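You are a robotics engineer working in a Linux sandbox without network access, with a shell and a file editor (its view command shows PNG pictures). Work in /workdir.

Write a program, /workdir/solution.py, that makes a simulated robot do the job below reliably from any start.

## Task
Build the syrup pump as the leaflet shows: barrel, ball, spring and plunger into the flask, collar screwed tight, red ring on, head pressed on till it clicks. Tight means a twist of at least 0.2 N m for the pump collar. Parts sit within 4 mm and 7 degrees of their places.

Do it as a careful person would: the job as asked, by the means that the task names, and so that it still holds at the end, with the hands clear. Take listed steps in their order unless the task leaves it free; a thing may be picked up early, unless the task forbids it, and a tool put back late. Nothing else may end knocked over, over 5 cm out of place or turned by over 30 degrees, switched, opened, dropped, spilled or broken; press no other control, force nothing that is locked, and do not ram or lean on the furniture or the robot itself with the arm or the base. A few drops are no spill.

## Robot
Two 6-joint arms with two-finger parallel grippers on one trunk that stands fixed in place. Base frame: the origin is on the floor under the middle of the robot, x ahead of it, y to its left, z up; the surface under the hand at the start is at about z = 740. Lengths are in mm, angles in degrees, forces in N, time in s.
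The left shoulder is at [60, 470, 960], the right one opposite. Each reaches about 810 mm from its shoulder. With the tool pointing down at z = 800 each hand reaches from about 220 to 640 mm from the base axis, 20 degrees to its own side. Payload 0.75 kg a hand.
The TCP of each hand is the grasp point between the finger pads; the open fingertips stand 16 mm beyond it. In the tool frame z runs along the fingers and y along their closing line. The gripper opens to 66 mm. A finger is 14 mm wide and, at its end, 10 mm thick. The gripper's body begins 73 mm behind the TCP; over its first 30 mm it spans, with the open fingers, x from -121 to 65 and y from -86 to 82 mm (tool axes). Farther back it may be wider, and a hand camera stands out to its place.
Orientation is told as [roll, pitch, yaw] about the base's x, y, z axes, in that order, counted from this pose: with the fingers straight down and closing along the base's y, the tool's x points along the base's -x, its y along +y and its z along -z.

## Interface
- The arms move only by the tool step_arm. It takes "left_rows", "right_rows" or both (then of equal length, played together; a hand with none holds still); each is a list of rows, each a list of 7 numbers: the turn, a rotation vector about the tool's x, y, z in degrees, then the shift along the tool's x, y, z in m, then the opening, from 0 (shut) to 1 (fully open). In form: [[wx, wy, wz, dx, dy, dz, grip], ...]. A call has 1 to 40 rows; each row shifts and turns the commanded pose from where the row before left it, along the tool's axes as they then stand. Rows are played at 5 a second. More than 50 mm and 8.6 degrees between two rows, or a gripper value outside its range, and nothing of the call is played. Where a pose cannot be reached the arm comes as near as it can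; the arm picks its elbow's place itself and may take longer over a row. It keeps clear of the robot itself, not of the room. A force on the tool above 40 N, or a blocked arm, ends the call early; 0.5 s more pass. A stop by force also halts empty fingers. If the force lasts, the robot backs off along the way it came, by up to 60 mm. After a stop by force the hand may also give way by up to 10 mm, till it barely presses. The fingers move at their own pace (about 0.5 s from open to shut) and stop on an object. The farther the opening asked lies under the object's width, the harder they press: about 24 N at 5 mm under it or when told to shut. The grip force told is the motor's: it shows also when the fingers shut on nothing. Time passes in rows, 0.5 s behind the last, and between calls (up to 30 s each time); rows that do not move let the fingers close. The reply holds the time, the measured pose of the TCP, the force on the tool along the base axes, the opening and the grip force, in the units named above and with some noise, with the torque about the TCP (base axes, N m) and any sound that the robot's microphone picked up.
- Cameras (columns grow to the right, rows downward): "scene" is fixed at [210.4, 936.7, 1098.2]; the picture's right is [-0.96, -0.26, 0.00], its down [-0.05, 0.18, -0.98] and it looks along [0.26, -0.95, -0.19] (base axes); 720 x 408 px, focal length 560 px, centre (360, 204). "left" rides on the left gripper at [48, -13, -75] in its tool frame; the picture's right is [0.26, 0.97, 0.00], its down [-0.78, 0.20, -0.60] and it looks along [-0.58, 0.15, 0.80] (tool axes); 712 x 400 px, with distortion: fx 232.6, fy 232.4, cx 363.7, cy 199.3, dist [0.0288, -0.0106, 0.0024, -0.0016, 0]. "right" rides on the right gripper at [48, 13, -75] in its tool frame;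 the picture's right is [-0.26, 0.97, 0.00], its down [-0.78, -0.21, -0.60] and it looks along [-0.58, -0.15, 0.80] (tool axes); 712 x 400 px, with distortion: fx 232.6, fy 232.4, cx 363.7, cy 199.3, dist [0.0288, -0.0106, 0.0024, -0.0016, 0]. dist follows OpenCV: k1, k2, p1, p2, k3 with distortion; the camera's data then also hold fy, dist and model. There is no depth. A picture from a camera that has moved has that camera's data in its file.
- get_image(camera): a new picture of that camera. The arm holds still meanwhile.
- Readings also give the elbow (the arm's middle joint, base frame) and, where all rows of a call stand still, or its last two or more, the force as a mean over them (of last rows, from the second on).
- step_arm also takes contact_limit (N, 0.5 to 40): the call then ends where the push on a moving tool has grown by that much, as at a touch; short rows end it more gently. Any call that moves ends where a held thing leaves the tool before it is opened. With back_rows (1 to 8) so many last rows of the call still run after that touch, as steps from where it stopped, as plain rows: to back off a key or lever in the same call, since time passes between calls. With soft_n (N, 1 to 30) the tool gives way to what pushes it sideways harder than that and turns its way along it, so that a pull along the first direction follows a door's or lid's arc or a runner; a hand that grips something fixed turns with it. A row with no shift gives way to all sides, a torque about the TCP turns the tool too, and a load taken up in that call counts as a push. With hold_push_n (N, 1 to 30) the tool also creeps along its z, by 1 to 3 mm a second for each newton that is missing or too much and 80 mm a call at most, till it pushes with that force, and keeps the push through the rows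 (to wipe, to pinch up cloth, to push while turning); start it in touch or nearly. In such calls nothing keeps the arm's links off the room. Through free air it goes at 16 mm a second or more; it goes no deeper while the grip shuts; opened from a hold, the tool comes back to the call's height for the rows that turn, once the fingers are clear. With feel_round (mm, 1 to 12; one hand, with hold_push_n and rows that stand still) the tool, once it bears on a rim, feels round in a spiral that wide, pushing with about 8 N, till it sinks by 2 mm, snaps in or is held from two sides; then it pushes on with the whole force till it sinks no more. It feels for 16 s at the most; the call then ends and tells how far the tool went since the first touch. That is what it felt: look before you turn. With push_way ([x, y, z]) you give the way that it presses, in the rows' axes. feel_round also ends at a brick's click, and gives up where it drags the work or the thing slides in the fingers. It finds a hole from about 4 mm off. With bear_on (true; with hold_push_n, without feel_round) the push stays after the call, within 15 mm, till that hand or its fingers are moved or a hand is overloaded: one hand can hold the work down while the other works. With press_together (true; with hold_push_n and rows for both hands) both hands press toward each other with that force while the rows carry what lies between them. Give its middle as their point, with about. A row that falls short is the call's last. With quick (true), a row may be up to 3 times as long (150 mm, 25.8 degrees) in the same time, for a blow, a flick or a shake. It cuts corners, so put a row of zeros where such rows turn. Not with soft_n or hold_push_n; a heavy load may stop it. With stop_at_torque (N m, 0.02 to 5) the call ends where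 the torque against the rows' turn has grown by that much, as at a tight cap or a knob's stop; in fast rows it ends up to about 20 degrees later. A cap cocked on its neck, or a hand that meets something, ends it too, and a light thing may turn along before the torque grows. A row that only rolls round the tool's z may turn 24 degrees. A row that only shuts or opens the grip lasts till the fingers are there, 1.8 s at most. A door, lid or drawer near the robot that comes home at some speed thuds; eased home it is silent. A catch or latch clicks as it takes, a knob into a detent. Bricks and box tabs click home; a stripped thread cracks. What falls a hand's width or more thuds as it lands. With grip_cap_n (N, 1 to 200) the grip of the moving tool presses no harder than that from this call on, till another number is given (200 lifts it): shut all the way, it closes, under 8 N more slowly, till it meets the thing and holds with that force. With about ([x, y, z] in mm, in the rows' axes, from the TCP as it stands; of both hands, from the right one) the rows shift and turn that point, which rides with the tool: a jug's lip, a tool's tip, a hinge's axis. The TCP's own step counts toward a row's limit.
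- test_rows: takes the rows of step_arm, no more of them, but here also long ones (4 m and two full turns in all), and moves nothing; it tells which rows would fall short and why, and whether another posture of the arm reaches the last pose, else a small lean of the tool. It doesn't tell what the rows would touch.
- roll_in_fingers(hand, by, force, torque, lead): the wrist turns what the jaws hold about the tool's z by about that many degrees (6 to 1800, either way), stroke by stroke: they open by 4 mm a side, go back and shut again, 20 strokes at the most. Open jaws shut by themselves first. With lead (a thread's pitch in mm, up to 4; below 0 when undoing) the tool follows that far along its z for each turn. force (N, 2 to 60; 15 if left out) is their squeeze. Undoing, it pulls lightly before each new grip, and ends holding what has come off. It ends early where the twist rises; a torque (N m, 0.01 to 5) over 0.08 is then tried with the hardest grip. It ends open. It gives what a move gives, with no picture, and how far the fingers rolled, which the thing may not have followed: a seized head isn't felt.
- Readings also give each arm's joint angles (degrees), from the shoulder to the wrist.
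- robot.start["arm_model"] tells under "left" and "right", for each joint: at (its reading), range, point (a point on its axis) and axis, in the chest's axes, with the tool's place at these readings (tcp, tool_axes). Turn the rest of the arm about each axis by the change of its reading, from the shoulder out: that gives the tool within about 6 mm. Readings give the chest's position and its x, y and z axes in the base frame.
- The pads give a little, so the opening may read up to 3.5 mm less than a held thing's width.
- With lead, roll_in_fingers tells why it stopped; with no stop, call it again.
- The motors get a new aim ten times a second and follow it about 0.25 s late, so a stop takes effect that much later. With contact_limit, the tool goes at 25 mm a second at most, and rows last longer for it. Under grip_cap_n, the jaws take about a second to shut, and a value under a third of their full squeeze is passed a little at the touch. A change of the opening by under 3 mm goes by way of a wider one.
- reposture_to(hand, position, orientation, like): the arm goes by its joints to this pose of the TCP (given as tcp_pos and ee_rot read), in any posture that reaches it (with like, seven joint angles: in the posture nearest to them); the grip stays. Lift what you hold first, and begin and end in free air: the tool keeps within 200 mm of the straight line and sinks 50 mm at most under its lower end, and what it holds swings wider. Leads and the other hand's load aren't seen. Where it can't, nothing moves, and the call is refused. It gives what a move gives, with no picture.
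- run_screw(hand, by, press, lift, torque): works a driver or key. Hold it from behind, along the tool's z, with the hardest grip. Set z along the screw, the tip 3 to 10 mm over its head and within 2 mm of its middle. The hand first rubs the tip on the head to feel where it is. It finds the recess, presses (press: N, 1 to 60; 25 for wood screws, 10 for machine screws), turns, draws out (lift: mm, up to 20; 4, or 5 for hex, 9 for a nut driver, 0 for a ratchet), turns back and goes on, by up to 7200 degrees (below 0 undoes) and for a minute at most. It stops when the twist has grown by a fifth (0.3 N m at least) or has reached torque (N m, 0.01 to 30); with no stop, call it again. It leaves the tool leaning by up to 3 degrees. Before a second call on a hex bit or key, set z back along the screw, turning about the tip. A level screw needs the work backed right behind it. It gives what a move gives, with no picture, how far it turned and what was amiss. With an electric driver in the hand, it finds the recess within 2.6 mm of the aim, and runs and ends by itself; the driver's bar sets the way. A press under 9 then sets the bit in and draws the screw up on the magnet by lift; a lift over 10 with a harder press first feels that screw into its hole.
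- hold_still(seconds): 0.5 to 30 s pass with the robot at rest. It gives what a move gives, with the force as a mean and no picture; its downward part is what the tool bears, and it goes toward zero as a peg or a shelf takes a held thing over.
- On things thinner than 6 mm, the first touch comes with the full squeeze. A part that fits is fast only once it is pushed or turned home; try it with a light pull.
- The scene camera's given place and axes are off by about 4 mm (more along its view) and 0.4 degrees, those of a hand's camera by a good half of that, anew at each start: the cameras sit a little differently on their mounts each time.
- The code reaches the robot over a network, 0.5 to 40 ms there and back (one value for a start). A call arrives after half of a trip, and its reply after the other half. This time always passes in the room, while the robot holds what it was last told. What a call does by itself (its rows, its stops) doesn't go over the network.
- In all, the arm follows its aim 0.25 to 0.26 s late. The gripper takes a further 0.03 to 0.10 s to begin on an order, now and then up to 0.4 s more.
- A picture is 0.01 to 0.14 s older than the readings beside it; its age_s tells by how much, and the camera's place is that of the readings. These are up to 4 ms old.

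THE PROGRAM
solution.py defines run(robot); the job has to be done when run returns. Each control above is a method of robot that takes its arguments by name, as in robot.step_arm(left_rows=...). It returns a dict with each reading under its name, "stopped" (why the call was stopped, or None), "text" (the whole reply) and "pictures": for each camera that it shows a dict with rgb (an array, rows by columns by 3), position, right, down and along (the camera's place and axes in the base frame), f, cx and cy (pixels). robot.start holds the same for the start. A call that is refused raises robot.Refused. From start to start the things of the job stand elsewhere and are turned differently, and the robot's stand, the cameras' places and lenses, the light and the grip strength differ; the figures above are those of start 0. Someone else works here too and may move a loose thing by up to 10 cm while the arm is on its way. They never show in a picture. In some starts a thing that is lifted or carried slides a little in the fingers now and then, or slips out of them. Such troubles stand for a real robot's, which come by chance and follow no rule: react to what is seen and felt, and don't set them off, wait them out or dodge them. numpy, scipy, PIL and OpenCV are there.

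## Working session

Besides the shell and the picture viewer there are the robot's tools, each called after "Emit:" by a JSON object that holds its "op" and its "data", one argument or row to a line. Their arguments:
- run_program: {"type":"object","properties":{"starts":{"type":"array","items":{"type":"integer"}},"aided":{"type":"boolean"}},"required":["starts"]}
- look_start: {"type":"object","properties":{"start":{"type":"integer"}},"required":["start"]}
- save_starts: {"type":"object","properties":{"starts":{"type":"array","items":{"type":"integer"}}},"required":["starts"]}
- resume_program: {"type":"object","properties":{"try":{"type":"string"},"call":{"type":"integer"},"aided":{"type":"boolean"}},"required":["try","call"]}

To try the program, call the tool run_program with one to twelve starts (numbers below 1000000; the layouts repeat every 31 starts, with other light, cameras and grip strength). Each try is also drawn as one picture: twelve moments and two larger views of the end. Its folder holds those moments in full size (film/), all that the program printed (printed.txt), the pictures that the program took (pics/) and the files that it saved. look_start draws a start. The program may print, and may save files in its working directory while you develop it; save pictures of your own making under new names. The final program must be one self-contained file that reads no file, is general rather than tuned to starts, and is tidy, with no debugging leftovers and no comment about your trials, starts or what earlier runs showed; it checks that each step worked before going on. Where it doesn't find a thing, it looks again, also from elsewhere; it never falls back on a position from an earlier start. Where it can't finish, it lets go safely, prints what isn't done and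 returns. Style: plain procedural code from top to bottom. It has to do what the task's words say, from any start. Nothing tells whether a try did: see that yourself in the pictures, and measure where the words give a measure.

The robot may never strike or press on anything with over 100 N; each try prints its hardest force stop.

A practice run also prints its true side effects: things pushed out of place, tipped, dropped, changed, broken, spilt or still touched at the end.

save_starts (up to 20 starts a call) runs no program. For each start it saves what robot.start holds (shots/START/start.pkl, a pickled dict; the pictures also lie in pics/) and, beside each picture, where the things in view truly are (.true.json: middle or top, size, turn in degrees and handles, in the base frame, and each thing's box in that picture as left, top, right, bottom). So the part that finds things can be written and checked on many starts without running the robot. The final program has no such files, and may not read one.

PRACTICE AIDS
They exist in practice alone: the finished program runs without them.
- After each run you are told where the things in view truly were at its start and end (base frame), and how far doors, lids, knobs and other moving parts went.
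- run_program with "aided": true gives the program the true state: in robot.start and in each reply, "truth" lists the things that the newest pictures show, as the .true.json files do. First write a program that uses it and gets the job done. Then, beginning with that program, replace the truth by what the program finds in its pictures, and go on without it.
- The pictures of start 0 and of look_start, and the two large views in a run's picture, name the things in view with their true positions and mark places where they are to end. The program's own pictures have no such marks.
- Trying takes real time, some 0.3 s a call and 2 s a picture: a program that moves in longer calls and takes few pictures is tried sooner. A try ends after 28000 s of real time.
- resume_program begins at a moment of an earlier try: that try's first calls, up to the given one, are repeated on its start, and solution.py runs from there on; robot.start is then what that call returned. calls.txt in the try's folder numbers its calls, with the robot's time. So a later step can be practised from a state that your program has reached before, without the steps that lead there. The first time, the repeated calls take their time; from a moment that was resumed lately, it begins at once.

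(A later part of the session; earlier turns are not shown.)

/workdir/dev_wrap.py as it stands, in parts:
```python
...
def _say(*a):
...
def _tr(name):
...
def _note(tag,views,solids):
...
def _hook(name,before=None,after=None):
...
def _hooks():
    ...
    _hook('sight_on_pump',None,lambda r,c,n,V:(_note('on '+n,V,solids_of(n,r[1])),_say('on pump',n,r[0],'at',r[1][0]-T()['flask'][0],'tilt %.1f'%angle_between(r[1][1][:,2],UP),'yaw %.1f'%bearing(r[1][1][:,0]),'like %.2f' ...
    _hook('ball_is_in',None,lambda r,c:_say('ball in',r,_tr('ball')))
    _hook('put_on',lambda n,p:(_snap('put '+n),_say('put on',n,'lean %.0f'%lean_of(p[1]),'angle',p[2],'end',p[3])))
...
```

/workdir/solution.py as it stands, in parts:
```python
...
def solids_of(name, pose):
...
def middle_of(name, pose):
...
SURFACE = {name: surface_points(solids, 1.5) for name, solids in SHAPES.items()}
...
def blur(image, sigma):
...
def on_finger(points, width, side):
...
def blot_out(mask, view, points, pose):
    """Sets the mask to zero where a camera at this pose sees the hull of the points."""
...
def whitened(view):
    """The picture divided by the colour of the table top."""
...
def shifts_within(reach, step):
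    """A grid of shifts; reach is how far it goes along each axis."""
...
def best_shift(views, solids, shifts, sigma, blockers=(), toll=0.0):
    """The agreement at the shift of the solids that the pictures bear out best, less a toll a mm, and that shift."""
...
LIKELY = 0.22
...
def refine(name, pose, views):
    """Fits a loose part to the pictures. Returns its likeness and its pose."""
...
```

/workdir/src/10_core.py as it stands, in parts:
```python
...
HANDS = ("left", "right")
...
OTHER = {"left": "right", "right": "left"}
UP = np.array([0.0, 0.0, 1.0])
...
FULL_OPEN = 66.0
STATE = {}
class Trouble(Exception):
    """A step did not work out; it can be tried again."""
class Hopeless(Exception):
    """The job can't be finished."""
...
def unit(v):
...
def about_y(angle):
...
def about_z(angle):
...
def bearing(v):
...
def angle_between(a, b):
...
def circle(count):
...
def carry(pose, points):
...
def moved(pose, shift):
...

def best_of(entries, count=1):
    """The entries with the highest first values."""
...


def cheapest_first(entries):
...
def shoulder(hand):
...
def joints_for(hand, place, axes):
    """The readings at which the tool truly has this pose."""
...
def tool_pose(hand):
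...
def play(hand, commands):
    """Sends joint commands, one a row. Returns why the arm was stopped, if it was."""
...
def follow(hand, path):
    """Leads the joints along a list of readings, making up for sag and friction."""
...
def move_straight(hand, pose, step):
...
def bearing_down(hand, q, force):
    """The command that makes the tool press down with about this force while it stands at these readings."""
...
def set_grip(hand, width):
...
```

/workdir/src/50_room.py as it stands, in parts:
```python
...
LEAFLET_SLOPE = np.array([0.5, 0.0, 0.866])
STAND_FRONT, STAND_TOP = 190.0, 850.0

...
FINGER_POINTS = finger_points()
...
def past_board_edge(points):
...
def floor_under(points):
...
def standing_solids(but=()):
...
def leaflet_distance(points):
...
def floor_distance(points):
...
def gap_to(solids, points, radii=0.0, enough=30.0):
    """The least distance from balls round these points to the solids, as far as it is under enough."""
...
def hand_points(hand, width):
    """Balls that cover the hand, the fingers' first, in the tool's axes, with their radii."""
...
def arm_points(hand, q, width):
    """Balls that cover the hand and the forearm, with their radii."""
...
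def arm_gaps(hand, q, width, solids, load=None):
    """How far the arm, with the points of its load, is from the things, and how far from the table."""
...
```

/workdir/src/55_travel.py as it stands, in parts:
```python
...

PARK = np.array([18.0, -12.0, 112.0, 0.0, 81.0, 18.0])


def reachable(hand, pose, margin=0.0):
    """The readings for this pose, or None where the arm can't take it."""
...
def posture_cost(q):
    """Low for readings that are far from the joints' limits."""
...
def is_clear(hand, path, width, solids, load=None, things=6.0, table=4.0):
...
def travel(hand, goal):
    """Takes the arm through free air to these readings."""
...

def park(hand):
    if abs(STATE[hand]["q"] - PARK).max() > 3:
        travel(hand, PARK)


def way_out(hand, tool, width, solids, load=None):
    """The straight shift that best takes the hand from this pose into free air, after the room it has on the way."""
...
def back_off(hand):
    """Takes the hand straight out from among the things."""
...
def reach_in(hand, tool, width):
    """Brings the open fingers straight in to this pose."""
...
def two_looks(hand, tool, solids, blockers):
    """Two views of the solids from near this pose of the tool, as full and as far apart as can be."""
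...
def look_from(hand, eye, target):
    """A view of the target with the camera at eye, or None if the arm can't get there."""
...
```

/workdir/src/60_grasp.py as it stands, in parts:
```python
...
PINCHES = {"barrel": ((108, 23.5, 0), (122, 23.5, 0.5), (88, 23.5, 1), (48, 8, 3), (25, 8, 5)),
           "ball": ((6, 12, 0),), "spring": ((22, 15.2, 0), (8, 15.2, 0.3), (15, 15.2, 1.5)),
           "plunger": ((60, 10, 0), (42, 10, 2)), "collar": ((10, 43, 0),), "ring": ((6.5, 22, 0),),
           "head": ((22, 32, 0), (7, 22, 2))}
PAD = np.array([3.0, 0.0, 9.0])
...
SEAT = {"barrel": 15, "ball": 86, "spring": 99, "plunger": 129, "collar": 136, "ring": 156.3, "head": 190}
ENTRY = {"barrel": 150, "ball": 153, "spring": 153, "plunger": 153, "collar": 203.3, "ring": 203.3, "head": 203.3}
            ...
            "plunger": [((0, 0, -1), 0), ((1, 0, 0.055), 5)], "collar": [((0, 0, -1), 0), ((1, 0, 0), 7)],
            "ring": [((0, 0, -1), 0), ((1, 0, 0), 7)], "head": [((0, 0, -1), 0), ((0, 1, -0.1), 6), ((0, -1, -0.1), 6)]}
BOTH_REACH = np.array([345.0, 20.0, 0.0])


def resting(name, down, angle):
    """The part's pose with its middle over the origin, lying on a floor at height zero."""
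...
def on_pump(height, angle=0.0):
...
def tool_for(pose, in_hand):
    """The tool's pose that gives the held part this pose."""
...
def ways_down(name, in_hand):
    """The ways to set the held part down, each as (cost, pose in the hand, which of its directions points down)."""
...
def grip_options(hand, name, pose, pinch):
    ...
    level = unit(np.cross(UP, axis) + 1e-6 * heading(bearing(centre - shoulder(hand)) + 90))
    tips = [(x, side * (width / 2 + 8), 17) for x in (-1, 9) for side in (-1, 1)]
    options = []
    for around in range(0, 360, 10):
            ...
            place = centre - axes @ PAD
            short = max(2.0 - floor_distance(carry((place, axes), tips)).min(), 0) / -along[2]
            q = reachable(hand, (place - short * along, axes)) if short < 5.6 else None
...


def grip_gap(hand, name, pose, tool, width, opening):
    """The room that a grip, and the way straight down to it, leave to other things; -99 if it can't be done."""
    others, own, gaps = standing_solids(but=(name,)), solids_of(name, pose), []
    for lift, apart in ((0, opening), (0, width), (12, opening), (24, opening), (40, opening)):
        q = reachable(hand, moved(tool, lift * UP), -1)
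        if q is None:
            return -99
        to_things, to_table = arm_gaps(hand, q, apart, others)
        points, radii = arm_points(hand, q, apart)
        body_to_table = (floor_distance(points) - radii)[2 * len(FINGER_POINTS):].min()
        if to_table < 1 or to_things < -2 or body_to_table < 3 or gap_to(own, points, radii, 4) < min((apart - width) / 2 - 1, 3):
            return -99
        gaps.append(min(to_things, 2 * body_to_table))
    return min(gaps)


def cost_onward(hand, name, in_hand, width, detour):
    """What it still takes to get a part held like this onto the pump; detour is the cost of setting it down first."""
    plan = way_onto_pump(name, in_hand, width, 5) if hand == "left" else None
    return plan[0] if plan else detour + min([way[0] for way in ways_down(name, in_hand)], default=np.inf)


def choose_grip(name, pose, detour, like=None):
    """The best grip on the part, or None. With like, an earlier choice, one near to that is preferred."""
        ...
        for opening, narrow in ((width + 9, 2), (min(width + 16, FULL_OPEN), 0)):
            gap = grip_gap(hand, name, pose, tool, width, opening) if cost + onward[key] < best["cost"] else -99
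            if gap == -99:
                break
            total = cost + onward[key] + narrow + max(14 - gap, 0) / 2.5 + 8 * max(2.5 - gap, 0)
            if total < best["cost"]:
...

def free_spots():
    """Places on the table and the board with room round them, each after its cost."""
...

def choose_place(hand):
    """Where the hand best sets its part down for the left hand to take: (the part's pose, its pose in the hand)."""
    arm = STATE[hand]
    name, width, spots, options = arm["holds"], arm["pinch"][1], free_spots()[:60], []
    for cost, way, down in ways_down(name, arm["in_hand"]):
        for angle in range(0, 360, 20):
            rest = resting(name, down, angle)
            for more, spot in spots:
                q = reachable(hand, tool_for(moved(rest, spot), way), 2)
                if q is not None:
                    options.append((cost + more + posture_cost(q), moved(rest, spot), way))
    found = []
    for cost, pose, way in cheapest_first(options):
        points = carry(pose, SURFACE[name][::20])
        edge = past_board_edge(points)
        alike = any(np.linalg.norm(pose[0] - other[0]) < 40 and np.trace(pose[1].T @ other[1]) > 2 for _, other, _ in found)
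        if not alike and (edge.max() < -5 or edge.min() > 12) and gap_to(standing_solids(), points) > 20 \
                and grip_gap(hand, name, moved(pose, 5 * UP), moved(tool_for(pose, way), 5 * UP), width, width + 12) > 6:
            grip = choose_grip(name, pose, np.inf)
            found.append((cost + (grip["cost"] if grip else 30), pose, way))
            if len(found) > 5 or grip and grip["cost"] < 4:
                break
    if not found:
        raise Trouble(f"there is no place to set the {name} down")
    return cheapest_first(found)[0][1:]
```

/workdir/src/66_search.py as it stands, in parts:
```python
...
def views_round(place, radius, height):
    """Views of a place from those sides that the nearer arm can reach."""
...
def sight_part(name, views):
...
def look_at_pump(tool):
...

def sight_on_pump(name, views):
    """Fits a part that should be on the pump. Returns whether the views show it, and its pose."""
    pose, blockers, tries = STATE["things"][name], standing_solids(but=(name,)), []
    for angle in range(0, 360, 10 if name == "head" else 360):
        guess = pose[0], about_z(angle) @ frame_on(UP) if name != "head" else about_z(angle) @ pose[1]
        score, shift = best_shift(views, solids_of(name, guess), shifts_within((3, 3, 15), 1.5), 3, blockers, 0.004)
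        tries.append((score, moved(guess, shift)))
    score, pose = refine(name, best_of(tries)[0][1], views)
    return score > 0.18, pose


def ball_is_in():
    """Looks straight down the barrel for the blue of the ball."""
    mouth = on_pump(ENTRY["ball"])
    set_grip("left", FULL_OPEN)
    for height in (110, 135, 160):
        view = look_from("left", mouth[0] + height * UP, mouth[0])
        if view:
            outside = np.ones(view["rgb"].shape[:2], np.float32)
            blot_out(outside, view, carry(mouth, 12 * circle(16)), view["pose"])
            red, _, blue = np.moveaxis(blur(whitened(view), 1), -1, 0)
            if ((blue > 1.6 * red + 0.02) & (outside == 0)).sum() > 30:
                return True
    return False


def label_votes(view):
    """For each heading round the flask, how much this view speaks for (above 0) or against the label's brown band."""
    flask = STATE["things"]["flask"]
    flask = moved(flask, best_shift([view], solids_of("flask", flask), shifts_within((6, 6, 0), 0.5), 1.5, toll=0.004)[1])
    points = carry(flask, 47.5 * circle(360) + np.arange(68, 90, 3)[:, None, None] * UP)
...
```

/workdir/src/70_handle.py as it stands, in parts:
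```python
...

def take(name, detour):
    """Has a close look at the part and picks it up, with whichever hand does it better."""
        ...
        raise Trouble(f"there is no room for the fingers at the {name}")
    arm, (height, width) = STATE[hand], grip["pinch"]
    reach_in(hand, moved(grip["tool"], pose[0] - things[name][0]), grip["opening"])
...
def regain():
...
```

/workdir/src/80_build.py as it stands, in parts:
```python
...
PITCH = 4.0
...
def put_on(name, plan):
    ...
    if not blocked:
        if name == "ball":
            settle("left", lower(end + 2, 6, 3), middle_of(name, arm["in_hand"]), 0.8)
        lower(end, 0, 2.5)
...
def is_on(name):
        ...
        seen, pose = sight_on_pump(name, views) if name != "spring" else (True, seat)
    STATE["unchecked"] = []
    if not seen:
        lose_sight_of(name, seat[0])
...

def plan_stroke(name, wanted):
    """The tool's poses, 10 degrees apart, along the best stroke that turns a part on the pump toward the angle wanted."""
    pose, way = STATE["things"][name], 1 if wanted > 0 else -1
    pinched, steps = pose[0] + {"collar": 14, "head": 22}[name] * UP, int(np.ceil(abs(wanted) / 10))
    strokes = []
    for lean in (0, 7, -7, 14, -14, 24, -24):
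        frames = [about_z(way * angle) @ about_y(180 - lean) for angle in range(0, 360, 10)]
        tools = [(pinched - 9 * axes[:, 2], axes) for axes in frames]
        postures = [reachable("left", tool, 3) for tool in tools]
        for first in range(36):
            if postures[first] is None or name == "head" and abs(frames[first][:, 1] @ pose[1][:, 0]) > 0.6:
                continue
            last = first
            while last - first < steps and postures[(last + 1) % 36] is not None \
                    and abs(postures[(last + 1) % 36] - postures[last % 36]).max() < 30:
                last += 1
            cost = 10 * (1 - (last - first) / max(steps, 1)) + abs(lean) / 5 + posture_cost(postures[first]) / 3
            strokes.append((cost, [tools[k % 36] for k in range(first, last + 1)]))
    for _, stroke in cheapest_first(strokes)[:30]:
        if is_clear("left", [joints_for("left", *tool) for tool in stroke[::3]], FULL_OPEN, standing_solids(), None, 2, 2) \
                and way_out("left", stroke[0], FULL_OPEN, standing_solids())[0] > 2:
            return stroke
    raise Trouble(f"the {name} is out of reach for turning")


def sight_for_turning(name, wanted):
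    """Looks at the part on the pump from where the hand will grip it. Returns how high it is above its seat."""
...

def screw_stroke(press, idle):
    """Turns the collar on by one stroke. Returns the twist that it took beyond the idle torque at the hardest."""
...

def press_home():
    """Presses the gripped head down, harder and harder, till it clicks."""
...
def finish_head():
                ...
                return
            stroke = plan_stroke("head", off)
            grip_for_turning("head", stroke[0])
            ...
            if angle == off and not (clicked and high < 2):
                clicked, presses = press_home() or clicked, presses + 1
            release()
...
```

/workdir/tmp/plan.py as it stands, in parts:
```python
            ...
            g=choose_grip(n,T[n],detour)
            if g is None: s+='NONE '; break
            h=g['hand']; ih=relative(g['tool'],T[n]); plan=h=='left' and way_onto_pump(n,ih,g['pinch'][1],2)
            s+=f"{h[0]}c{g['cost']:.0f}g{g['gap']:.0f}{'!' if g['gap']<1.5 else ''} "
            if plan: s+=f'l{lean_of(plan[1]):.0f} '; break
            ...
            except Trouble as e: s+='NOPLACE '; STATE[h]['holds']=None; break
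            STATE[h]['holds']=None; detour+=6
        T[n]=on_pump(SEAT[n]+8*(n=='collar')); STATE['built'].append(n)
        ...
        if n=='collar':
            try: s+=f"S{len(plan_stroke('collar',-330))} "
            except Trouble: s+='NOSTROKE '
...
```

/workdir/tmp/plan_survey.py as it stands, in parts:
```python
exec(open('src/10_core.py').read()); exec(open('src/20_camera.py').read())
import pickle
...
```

View /workdir/tmp/a.png

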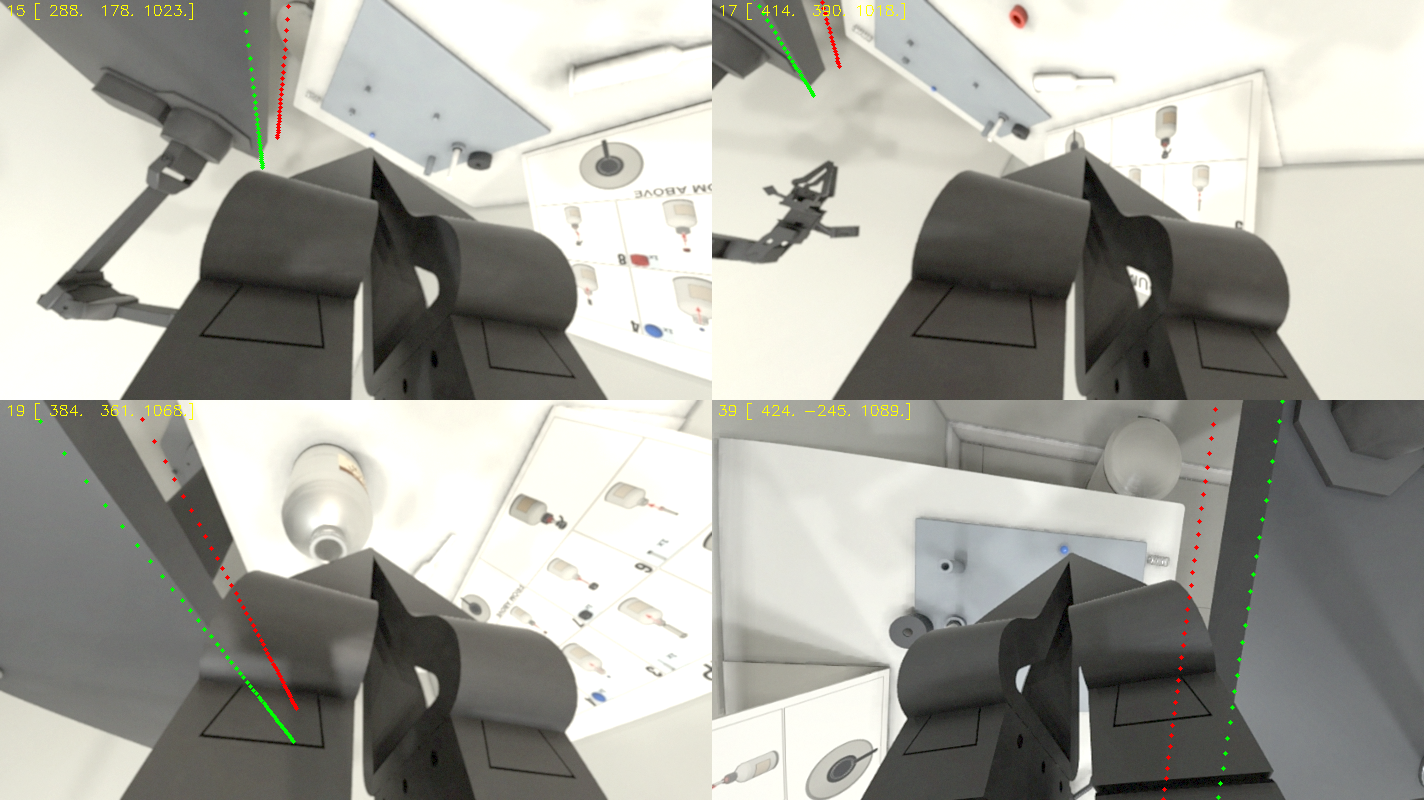

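```bash
cd /workdir; cat > tmp/ed.py <<'E'
def sub(f,a,b):
    s=open('/workdir/src/'+f).read(); assert s.count(a)==1,(f,s.count(a),a); open('/workdir/src/'+f,'w').write(s.replace(a,b))
def cut(f,start,end,new):
    s=open('/workdir/src/'+f).read(); assert s.count(start)==1,(f,start); i=s.index(start); j=s.index(end,i+1) if end else len(s); open('/workdir/src/'+f,'w').write(s[:i]+new+s[j:])
E
cat > tmp/e1.py <<'E'
from ed import *
sub('10_core.py','def best_of(','''def spun(pose, point, angle):
    """The pose turned about the upright line through the point."""
    return point + about_z(angle) @ (pose[0] - point), about_z(angle) @ pose[1]


def best_of(''')
sub('60_grasp.py','"head": ((22, 32, 0), (7, 22, 2))}','"head": ((22, 32, 0), (6, 22, 2))}')
sub('60_grasp.py','''"ring": [((0, 0, -1), 0), ((1, 0, 0), 7)], "head": [((0, 0, -1), 0), ((0, 1, -0.1), 6), ((0, -1, -0.1), 6)]}''',
'''"ring": [((0, 0, -1), 0), ((1, 0, 0), 7)],
            "head": [((0, 0, -1), 0), ((0.2, 0.96, -0.2), 6), ((0.2, -0.96, -0.2), 6), ((0, 0, 1), 8),
                     ((-0.7, 0.7, -0.25), 12), ((-0.7, -0.7, -0.25), 12)]}''')
sub('60_grasp.py','''    tips = [(x, side * (width / 2 + 8), 17) for x in (-1, 9) for side in (-1, 1)]
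''','''    tips = np.vstack([on_finger(FINGER_POINTS[:18], width + 9, side) for side in (-1, 1)])
''')
sub('60_grasp.py','short = max(2.0 - floor_distance','short = max(1.5 - floor_distance')
cut('60_grasp.py','def grip_gap(','def cost_onward','''def grip_gap(hand, name, pose, tool, width, opening):
    """The room that a grip, and the way straight in to it, leave to other things; 0 if it can't be done."""
    others, own = standing_solids(but=(name,)), solids_of(name, pose)

    def room(stops):
        least = np.inf
        for shift, apart in stops:
            q = reachable(hand, moved(tool, shift), -1)
            if q is None:
                return 0
            to_things, to_table = arm_gaps(hand, q, apart, others)
            points, radii = arm_points(hand, q, apart)
            least = min(least, to_things, 2 * (floor_distance(points) - radii)[2 * len(FINGER_POINTS):].min())
            if least < 1.5 or to_table < 1 or gap_to(own, points, radii, 4) < min((apart - width) / 2 - 1, 2):
                return 0
        return least

    at_part = room([(0, opening), (0, width)])
    return at_part and min(at_part, max(room([(length * way, opening) for length in (12, 24, 40)])
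                                        for way in (UP, -tool[1][:, 2])))


''')
sub('60_grasp.py','''if cost + onward[key] < best["cost"] else -99
            if gap == -99:
                break
            total = cost + onward[key] + narrow + max(14 - gap, 0) / 2.5 + 8 * max(2.5 - gap, 0)''','''if cost + onward[key] < best["cost"] else 0
            if not gap:
                break
            total = cost + onward[key] + narrow + max(14 - gap, 0) / 2.5 + 2 * max(4 - gap, 0)''')
sub('60_grasp.py','def free_spots():','''def push_from(name, way, length):
    """The hand and the tool's pose from which shut fingers can best shove the part this way, or None."""
    pose, others, options = STATE["things"][name], standing_solids(but=(name,)), []
    centre = carry(pose, (0, 0, PINCHES[name][0][0]))
    for hand, tilt, angle in [(hand, tilt, angle) for hand in HANDS for tilt in range(0, 57, 14) for angle in range(0, 360, 30)]:
        axes = about_z(bearing(centre - shoulder(hand))) @ about_y(180 - tilt) @ about_z(angle)
        points = hand_points(hand, 0)[0] @ axes.T
        place = np.r_[centre[:2], floor_under(centre) + 3] - points[points[:, 2].argmin()]
        while gap_to(solids_of(name, pose), place + points) < 7:
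            place = place - 3 * way
        path = [reachable(hand, (place + share * (length + 7) * way, axes)) for share in (0, 0.33, 0.67, 1)]
        if all(q is not None for q in path) and is_clear(hand, path, 0, others, None, 3, 2):
            options.append((tilt / 15 + posture_cost(path[0]) + 2 * abs(way @ axes[:, 1]), hand, (place, axes)))
    return next(((hand, tool) for _, hand, tool in cheapest_first(options)
                 if way_out(hand, tool, 0, standing_solids())[0] > 2), None)


def choose_shove(name, detour):
    """How to shove a part that can't be gripped to where it can: the hand, the tool's first pose and the shift."""
    pose, others, options = STATE["things"][name], standing_solids(but=(name,)), []
    points = carry(pose, SURFACE[name][::10])
    for length in (30, 55):
        for way in circle(12):
            swept = np.vstack([points + share * length * way for share in (0.33, 0.67, 1)])
            free = min(gap_to(others, swept), leaflet_distance(swept).min(), floor_distance(swept).min() + 2) > 0
            push = free and swept[:, 0].min() > TABLE_FRONT + 20 and push_from(name, way, length)
            grip = push and choose_grip(name, moved(pose, length * way), detour)
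            if grip:
                options.append((grip["cost"], *push, length * way))
        if options:
            return cheapest_first(options)[0][1:]
    raise Trouble(f"there is no way to get at the {name}")


def free_spots():''')
sub('50_room.py','STAND_FRONT, STAND_TOP = 190.0, 850.0','STAND_FRONT, STAND_TOP, TABLE_FRONT = 190.0, 850.0, 220.0')
cut('60_grasp.py','def choose_place(',None,'''def choose_place(hand):
    """Where the hand best sets its part down for the left hand to take: (the part's pose, its pose in the hand)."""
    arm = STATE[hand]
    name, width, spots, options = arm["holds"], arm["pinch"][1], free_spots()[:60], []
    for cost, way, down in ways_down(name, arm["in_hand"]):
        for angle in range(0, 360, 20):
            rest = resting(name, down, angle)
            for more, spot in spots:
                q = reachable(hand, tool_for(moved(rest, spot), way), 2)
                if q is not None:
                    options.append((cost + more + posture_cost(q), moved(rest, spot), way, down))
    found = []
    for cost, pose, way, down in cheapest_first(options):
        if found and cost + 3 > cheapest_first(found)[0][0]:
            break
        tried = [other for _, other, _, side in found if side == down]
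        if len(tried) > 4 or any(np.linalg.norm(pose[0] - other[0]) < 40 and np.trace(pose[1].T @ other[1]) > 2 for other in tried):
            continue
        points, tool = carry(pose, SURFACE[name][::20]), tool_for(pose, way)
        edge = past_board_edge(points)
        if (edge.max() < -5 or edge.min() > 12) and gap_to(standing_solids(), points) > 20 \\
                and grip_gap(hand, name, moved(pose, 5 * UP), moved(tool, 5 * UP), width, width + 12) > 6:
            grip = choose_grip(name, pose, np.inf)
            found.append((cost + (grip["cost"] if grip else 30), pose, way, down))
    if not found:
        raise Trouble(f"there is no place to set the {name} down")
    return cheapest_first(found)[0][1:3]
''')
cut('70_handle.py','def take(','    arm, (height, width)','''def shove(name, detour):
    """Shoves a part that can't be gripped where it lies."""
    hand, tool, shift = choose_shove(name, detour)
    park(OTHER[hand])
    reach_in(hand, tool, 0)
    STATE["things"][name] = moved(STATE["things"][name], shift)
    move_straight(hand, moved(tool, shift + 7 * unit(shift)), 2)
    move_straight(hand, moved(tool, shift), 2)
    back_off(hand)


def take(name, detour):
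    """Has a close look at the part and picks it up, with whichever hand does it better."""
    things = STATE["things"]
    grip = choose_grip(name, things[name], detour)
    if grip is None:
        sight_part(name, views_round(middle_of(name, things[name]), 70, 160))
        grip = choose_grip(name, things[name], detour)
    for _ in range(3):
        if grip is None:
            return shove(name, detour)
        hand, looked_from = grip["hand"], grip["tool"]
        park(OTHER[hand])
        set_grip(hand, FULL_OPEN)
        views = two_looks(hand, moved(looked_from, 45 * UP), solids_of(name, things[name]), standing_solids(but=(name,)))
        pose = sight_part(name, views)
        grip = choose_grip(name, things[name], detour, grip)
        if grip and grip["hand"] == hand and np.linalg.norm(grip["tool"][0] - looked_from[0]) < 30 \\
                and np.trace(grip["tool"][1].T @ looked_from[1]) > 2.6:
            break
    else:
        raise Trouble(f"the looks at the {name} do not agree")
''')
# turning
cut('80_build.py','def plan_stroke(','def sight_for_turning','''def plan_stroke(name, wanted):
    """The best stroke that turns a part on the pump toward the angle wanted: the tool's first pose and the angle."""
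    pose, way = STATE["things"][name], 1 if wanted > 0 else -1
    pinched, steps = pose[0] + {"collar": 14, "head": 22}[name] * UP, int(np.ceil(abs(wanted) / 10))
    strokes = []
    for lean in (0, 7, -7, 14, -14, 24, -24):
        frames = [about_z(way * angle) @ about_y(180 - lean) for angle in range(0, 360, 10)]
        tools = [(pinched - 9 * axes[:, 2], axes) for axes in frames]
        postures = [reachable("left", tool, 3) for tool in tools] * 2
        for first in range(36):
            if postures[first] is None or name == "head" and abs(frames[first][:, 1] @ pose[1][:, 0]) > 0.6:
                continue
            last = first
            while last - first < steps and postures[last + 1] is not None and abs(postures[last + 1] - postures[last]).max() < 30:
                last += 1
            cost = 10 * (1 - (last - first) / max(steps, 1)) + abs(lean) / 5 + posture_cost(postures[first]) / 3
            strokes.append((cost, tools[first], postures[first:last + 1]))
    for _, tool, path in cheapest_first(strokes)[:30]:
        if is_clear("left", path[::3], FULL_OPEN, standing_solids(), None, 2, 2) \\
                and way_out("left", tool, FULL_OPEN, standing_solids())[0] > 2:
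            return tool, way * min(abs(wanted), 10 * (len(path) - 1))
    raise Trouble(f"the {name} is out of reach for turning")


''')
cut('80_build.py','def screw_stroke(','def press_home','''def turn_on_pump(name, wanted):
    """Grips a part on the pump and turns it toward the angle wanted. Returns whether it got there in this stroke."""
    tool, angle = plan_stroke(name, wanted)
    grip_for_turning(name, tool)
    tool, pose = tool_pose("left"), STATE["things"][name]
    path = [spun(tool, pose[0], a) for a in np.linspace(0, angle, int(abs(angle) / 6) + 2)[1:]]
    if follow("left", [joints_for("left", *tool) for tool in path]):
        raise Trouble(f"the hand was stopped while it turned the {name}")
    STATE["things"][name] = spun(pose, pose[0], angle)
    return angle == wanted


def screw_stroke(press, idle):
    """Turns the collar on by one stroke. Returns the twist that it took beyond the idle torque at the hardest."""
    tool, span = plan_stroke("collar", -330)
    grip_for_turning("collar", tool)
    tool = np.r_[tool[0][:2], tool_pose("left")[0][2]], tool[1]
    angle, twists = 0, [0.0] * 4
    while angle >= span and twists[-1] < 0.36 and min(twists[-3:]) < 0.28 and min(twists[-6:]) < 0.14:
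        pose = moved(spun(tool, STATE["things"]["collar"][0], angle), PITCH * angle / 360 * UP)
        if play("left", [bearing_down("left", joints_for("left", *pose), press)] * (1 if angle else 2)):
            raise Trouble("the hand was stopped while it turned the collar")
        torque = STATE["reply"]["left_torque"][2]
        if angle and len(idle) < 25:
            idle.append(torque)
        twists.append(torque - np.median(idle) if len(idle) > 5 else 0)
        angle -= 3 if twists[-1] > 0.09 else 10
    release()
    return max(twists)


def tighten():
    """Screws the collar down till it is on its seat and has taken a firm twist."""
    idle, twist, press = [], 0.0, 6.0
    for _ in range(24):
        try:
            high = sight_for_turning("collar", -330)
            if twist > 0.26 and high < 2.5:
                return
            if twist > 0.26:
                print("the collar binds above its seat")
                turn_on_pump("collar", 120)
                release()
                twist = 0.0
            else:
                press = min(press + 3 * (twist > 0.12), 15)
                twist = screw_stroke(press, idle)
        except Trouble as trouble:
            print(trouble)
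            regain()
    raise Hopeless("the collar could not be screwed tight")


''')
cut('80_build.py','            stroke = plan_stroke("head", off)','                clicked, presses = press_home()','''            if turn_on_pump("head", off) and not (clicked and high < 2):
''')
sub('80_build.py','''                park(hand)
                break''','''                travel(hand, REST)
                break''')
sub('55_travel.py','PARK = np.array([18.0, -12.0, 112.0, 0.0, 81.0, 18.0])','PARK = np.array([18.0, -12.0, 112.0, 0.0, 81.0, 18.0])\nREST = np.array([0.0, -18.0, 106.0, 0.0, 92.0, 0.0])')
# checks on the pump
cut('66_search.py','def sight_on_pump(','def label_votes','''def sight_on_pump(name, views):
    """Fits a part that should be on the pump. Returns whether the views show it, and its pose."""
    blockers, tries = standing_solids(but=(name,)), []
    for height in np.arange(SEAT[name] + 9, ENTRY[name] + 12, 24):
        for angle in range(0, 360, 10 if name == "head" else 360):
            guess = on_pump(height, angle)
            if name != "spring" or height > 130:
                score, shift = best_shift(views, solids_of(name, guess), shifts_within((3, 3, 12), 1.5), 3, blockers, 0.002)
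                tries.append((score, moved(guess, shift)))
    score, pose = best_of([refine(name, pose, views) for _, pose in best_of(tries, 2)])[0]
    return score > LIKELY, pose


def shows_in_bore(name, view):
    """Whether a view straight down the barrel shows the blue of the ball, or the bright top coil of the spring."""
    mouth, picture = on_pump(ENTRY[name]), blur(whitened(view), 0.7)
    if name == "ball":
        outside = np.ones(picture.shape[:2], np.float32)
        blot_out(outside, view, carry(mouth, 12 * circle(16)), view["pose"])
        return ((picture[..., 2] > 1.6 * picture[..., 0] + 0.02) & (outside == 0)).sum() > 30
    return True


def is_in_bore(name):
    mouth = on_pump(ENTRY[name])[0]
    views = (look_from("left", mouth + height * UP, mouth) for height in (110, 135, 160))
    return any(shows_in_bore(name, view) for view in views if view)


''')
cut('80_build.py','    if name == "ball":\n        seen, pose = ball_is_in()','    STATE["unchecked"] = []\n    if not seen','''    seen, pose = name in ("ball", "spring") and is_in_bore(name), seat
    if not seen and name != "ball":
        seen, pose = sight_on_pump(name, look_at_pump(moved(tool_pose("left"), 5 * UP)))
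        seat = on_pump(SEAT[name])
''')
s=open('/workdir/dev_wrap.py').read()
s=s.replace("""    _hook('ball_is_in',None,lambda r,c:_say('ball in',r,_tr('ball')))""","""    _hook('shows_in_bore',None,lambda r,c,n,v:(_note('bore '+n,[v],solids_of('barrel',T()['barrel'])),_say('in bore',n,r,_tr(n))))
    _hook('choose_shove',None,lambda r,c,n,d:_say('SHOVE',n,r[0],r[2],'tilt %.0f'%angle_between(r[1][1][:,2],-UP)))""")
open('/workdir/dev_wrap.py','w').write(s)
s=open('/workdir/tmp/plan.py').read()
s=s.replace("if g is None: s+='NONE '; break","""if g is None:
                try: h,tool,sh=choose_shove(n,detour); s+=f'SHOVE{h[0]}{sh[:2].round()}t{angle_between(tool[1][:,2],-UP):.0f} '; T[n]=moved(T[n],sh); continue
                except Trouble: s+='NONE '; break""").replace("len(plan_stroke('collar',-330))","plan_stroke('collar',-330)[1]").replace("STATE[h]['holds']=None; detour+=6","STATE[h]['holds']=None; detour+=6; s+='' if abs(T[n][1][2,2]-1)<.05 or n=='barrel' else f'{T[n][1][2].round(1)}'")
open('/workdir/tmp/plan.py','w').write(s)
E
cd tmp && python3 e1.py && cd .. && cat > tmp/undef.py <<'E'
import solution, symtable, builtins, ast
src=open('/workdir/solution.py').read()
def walk(t,top):
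    for s in t.get_symbols():
        if not top and s.is_global() and s.is_referenced() and not hasattr(solution,s.get_name()) and not hasattr(builtins,s.get_name()): print('undefined',s.get_name(),t.get_name())
    for c in t.get_children(): walk(c,False)
walk(symtable.symtable(src,'s','exec'),True)
import re
body=src.split('# ---- development only')[0]
for n in ast.parse(body).body:
    names=[n.name] if isinstance(n,(ast.FunctionDef,ast.ClassDef)) else [x.id for t in getattr(n,'targets',[]) for x in ast.walk(t) if isinstance(x,ast.Name)]
    for k in names:
        if len(re.findall(r'\b'+k+r'\b',body))<2 and k!='run': print('unused',k)
E
./build.sh && ./py tmp/undef.py; (timeout 500 ./py tmp/plan.py '[31,49,54]' > tmp/o1.txt 2>&1 &) ; timeout 500 ./py tmp/plan.py '[55,56,58]' > tmp/o2.txt 2>&1; sleep 15; cat tmp/o1.txt tmp/o2.txt
```

```text
L00 | bar lc5g15 l99 | bal lc2g30 l-12 | spr rc6g30 lc1g16 l-5 (9s)| plu lc6g30 l-35 | col rc6g30 lc2g16 l10 S-320 | rin lc3g30 l-10 | hea SHOVEr[26. 15.]t14 rc14g11 lc1g30 l-10 (25s) 47s
L24 | bar rc17g18 lc1g19 l86 (6s)| bal lc5g21 l0 | spr lc3g15 l-20 | plu lc3g30 l-25 | col rc7g19 lc0g30 l0 S-310 | rin lc1g17 l0 | hea lc1g20 l-10  19s
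L25 | bar rc9g30 NOPLACE | bal lc2g18 l0 | spr lc3g25 l-20 | plu lc7g30 l-40 | col rc6g30 lc0g30 l0 S-320 | rin lc1g30 l0 | hea lc12g30 l73  17s
L27 | bar lc4g30 l87 | bal rc7g30 lc2g30 l0 | spr NONE | plu rc6g30 lc0g30 l0 | col rc9g16 lc0g30 l0 S-320 | rin lc1g28 l0 | hea lc0g18 l-0  18s
```

```bash
cd /workdir && ls && wc -l src/*.py && cat tmp/o1.txt | tail -30; ps aux | grep python | head
```

```text
__pycache__
build.sh
dev_wrap.py
devlib.py
exp
mont.py
pics
py
runs
sheet.py
shots
solution.py
src
start0
tmp
   363 src/10_core.py
    69 src/15_shapes.py
   166 src/20_camera.py
   117 src/30_calibrate.py
   167 src/40_outline.py
   103 src/50_room.py
   165 src/55_travel.py
   261 src/60_grasp.py
   220 src/65_find.py
   253 src/66_search.py
   118 src/70_handle.py
   292 src/80_build.py
  2294 total
L00 | bar lc5g15 l99 | bal lc2g30 l-12 | spr rc6g30 lc1g16 l-5 (9s)| plu lc6g30 l-35 | col rc6g30 lc2g16 l10 S-320 | rin lc3g30 l-10 | hea SHOVEr[26. 15.]t14 rc14g11 lc1g30 l-10 (25s) 47s
agent     6271  0.0  0.0   4320  2652 ?        S    13:28   0:00 grep python
```

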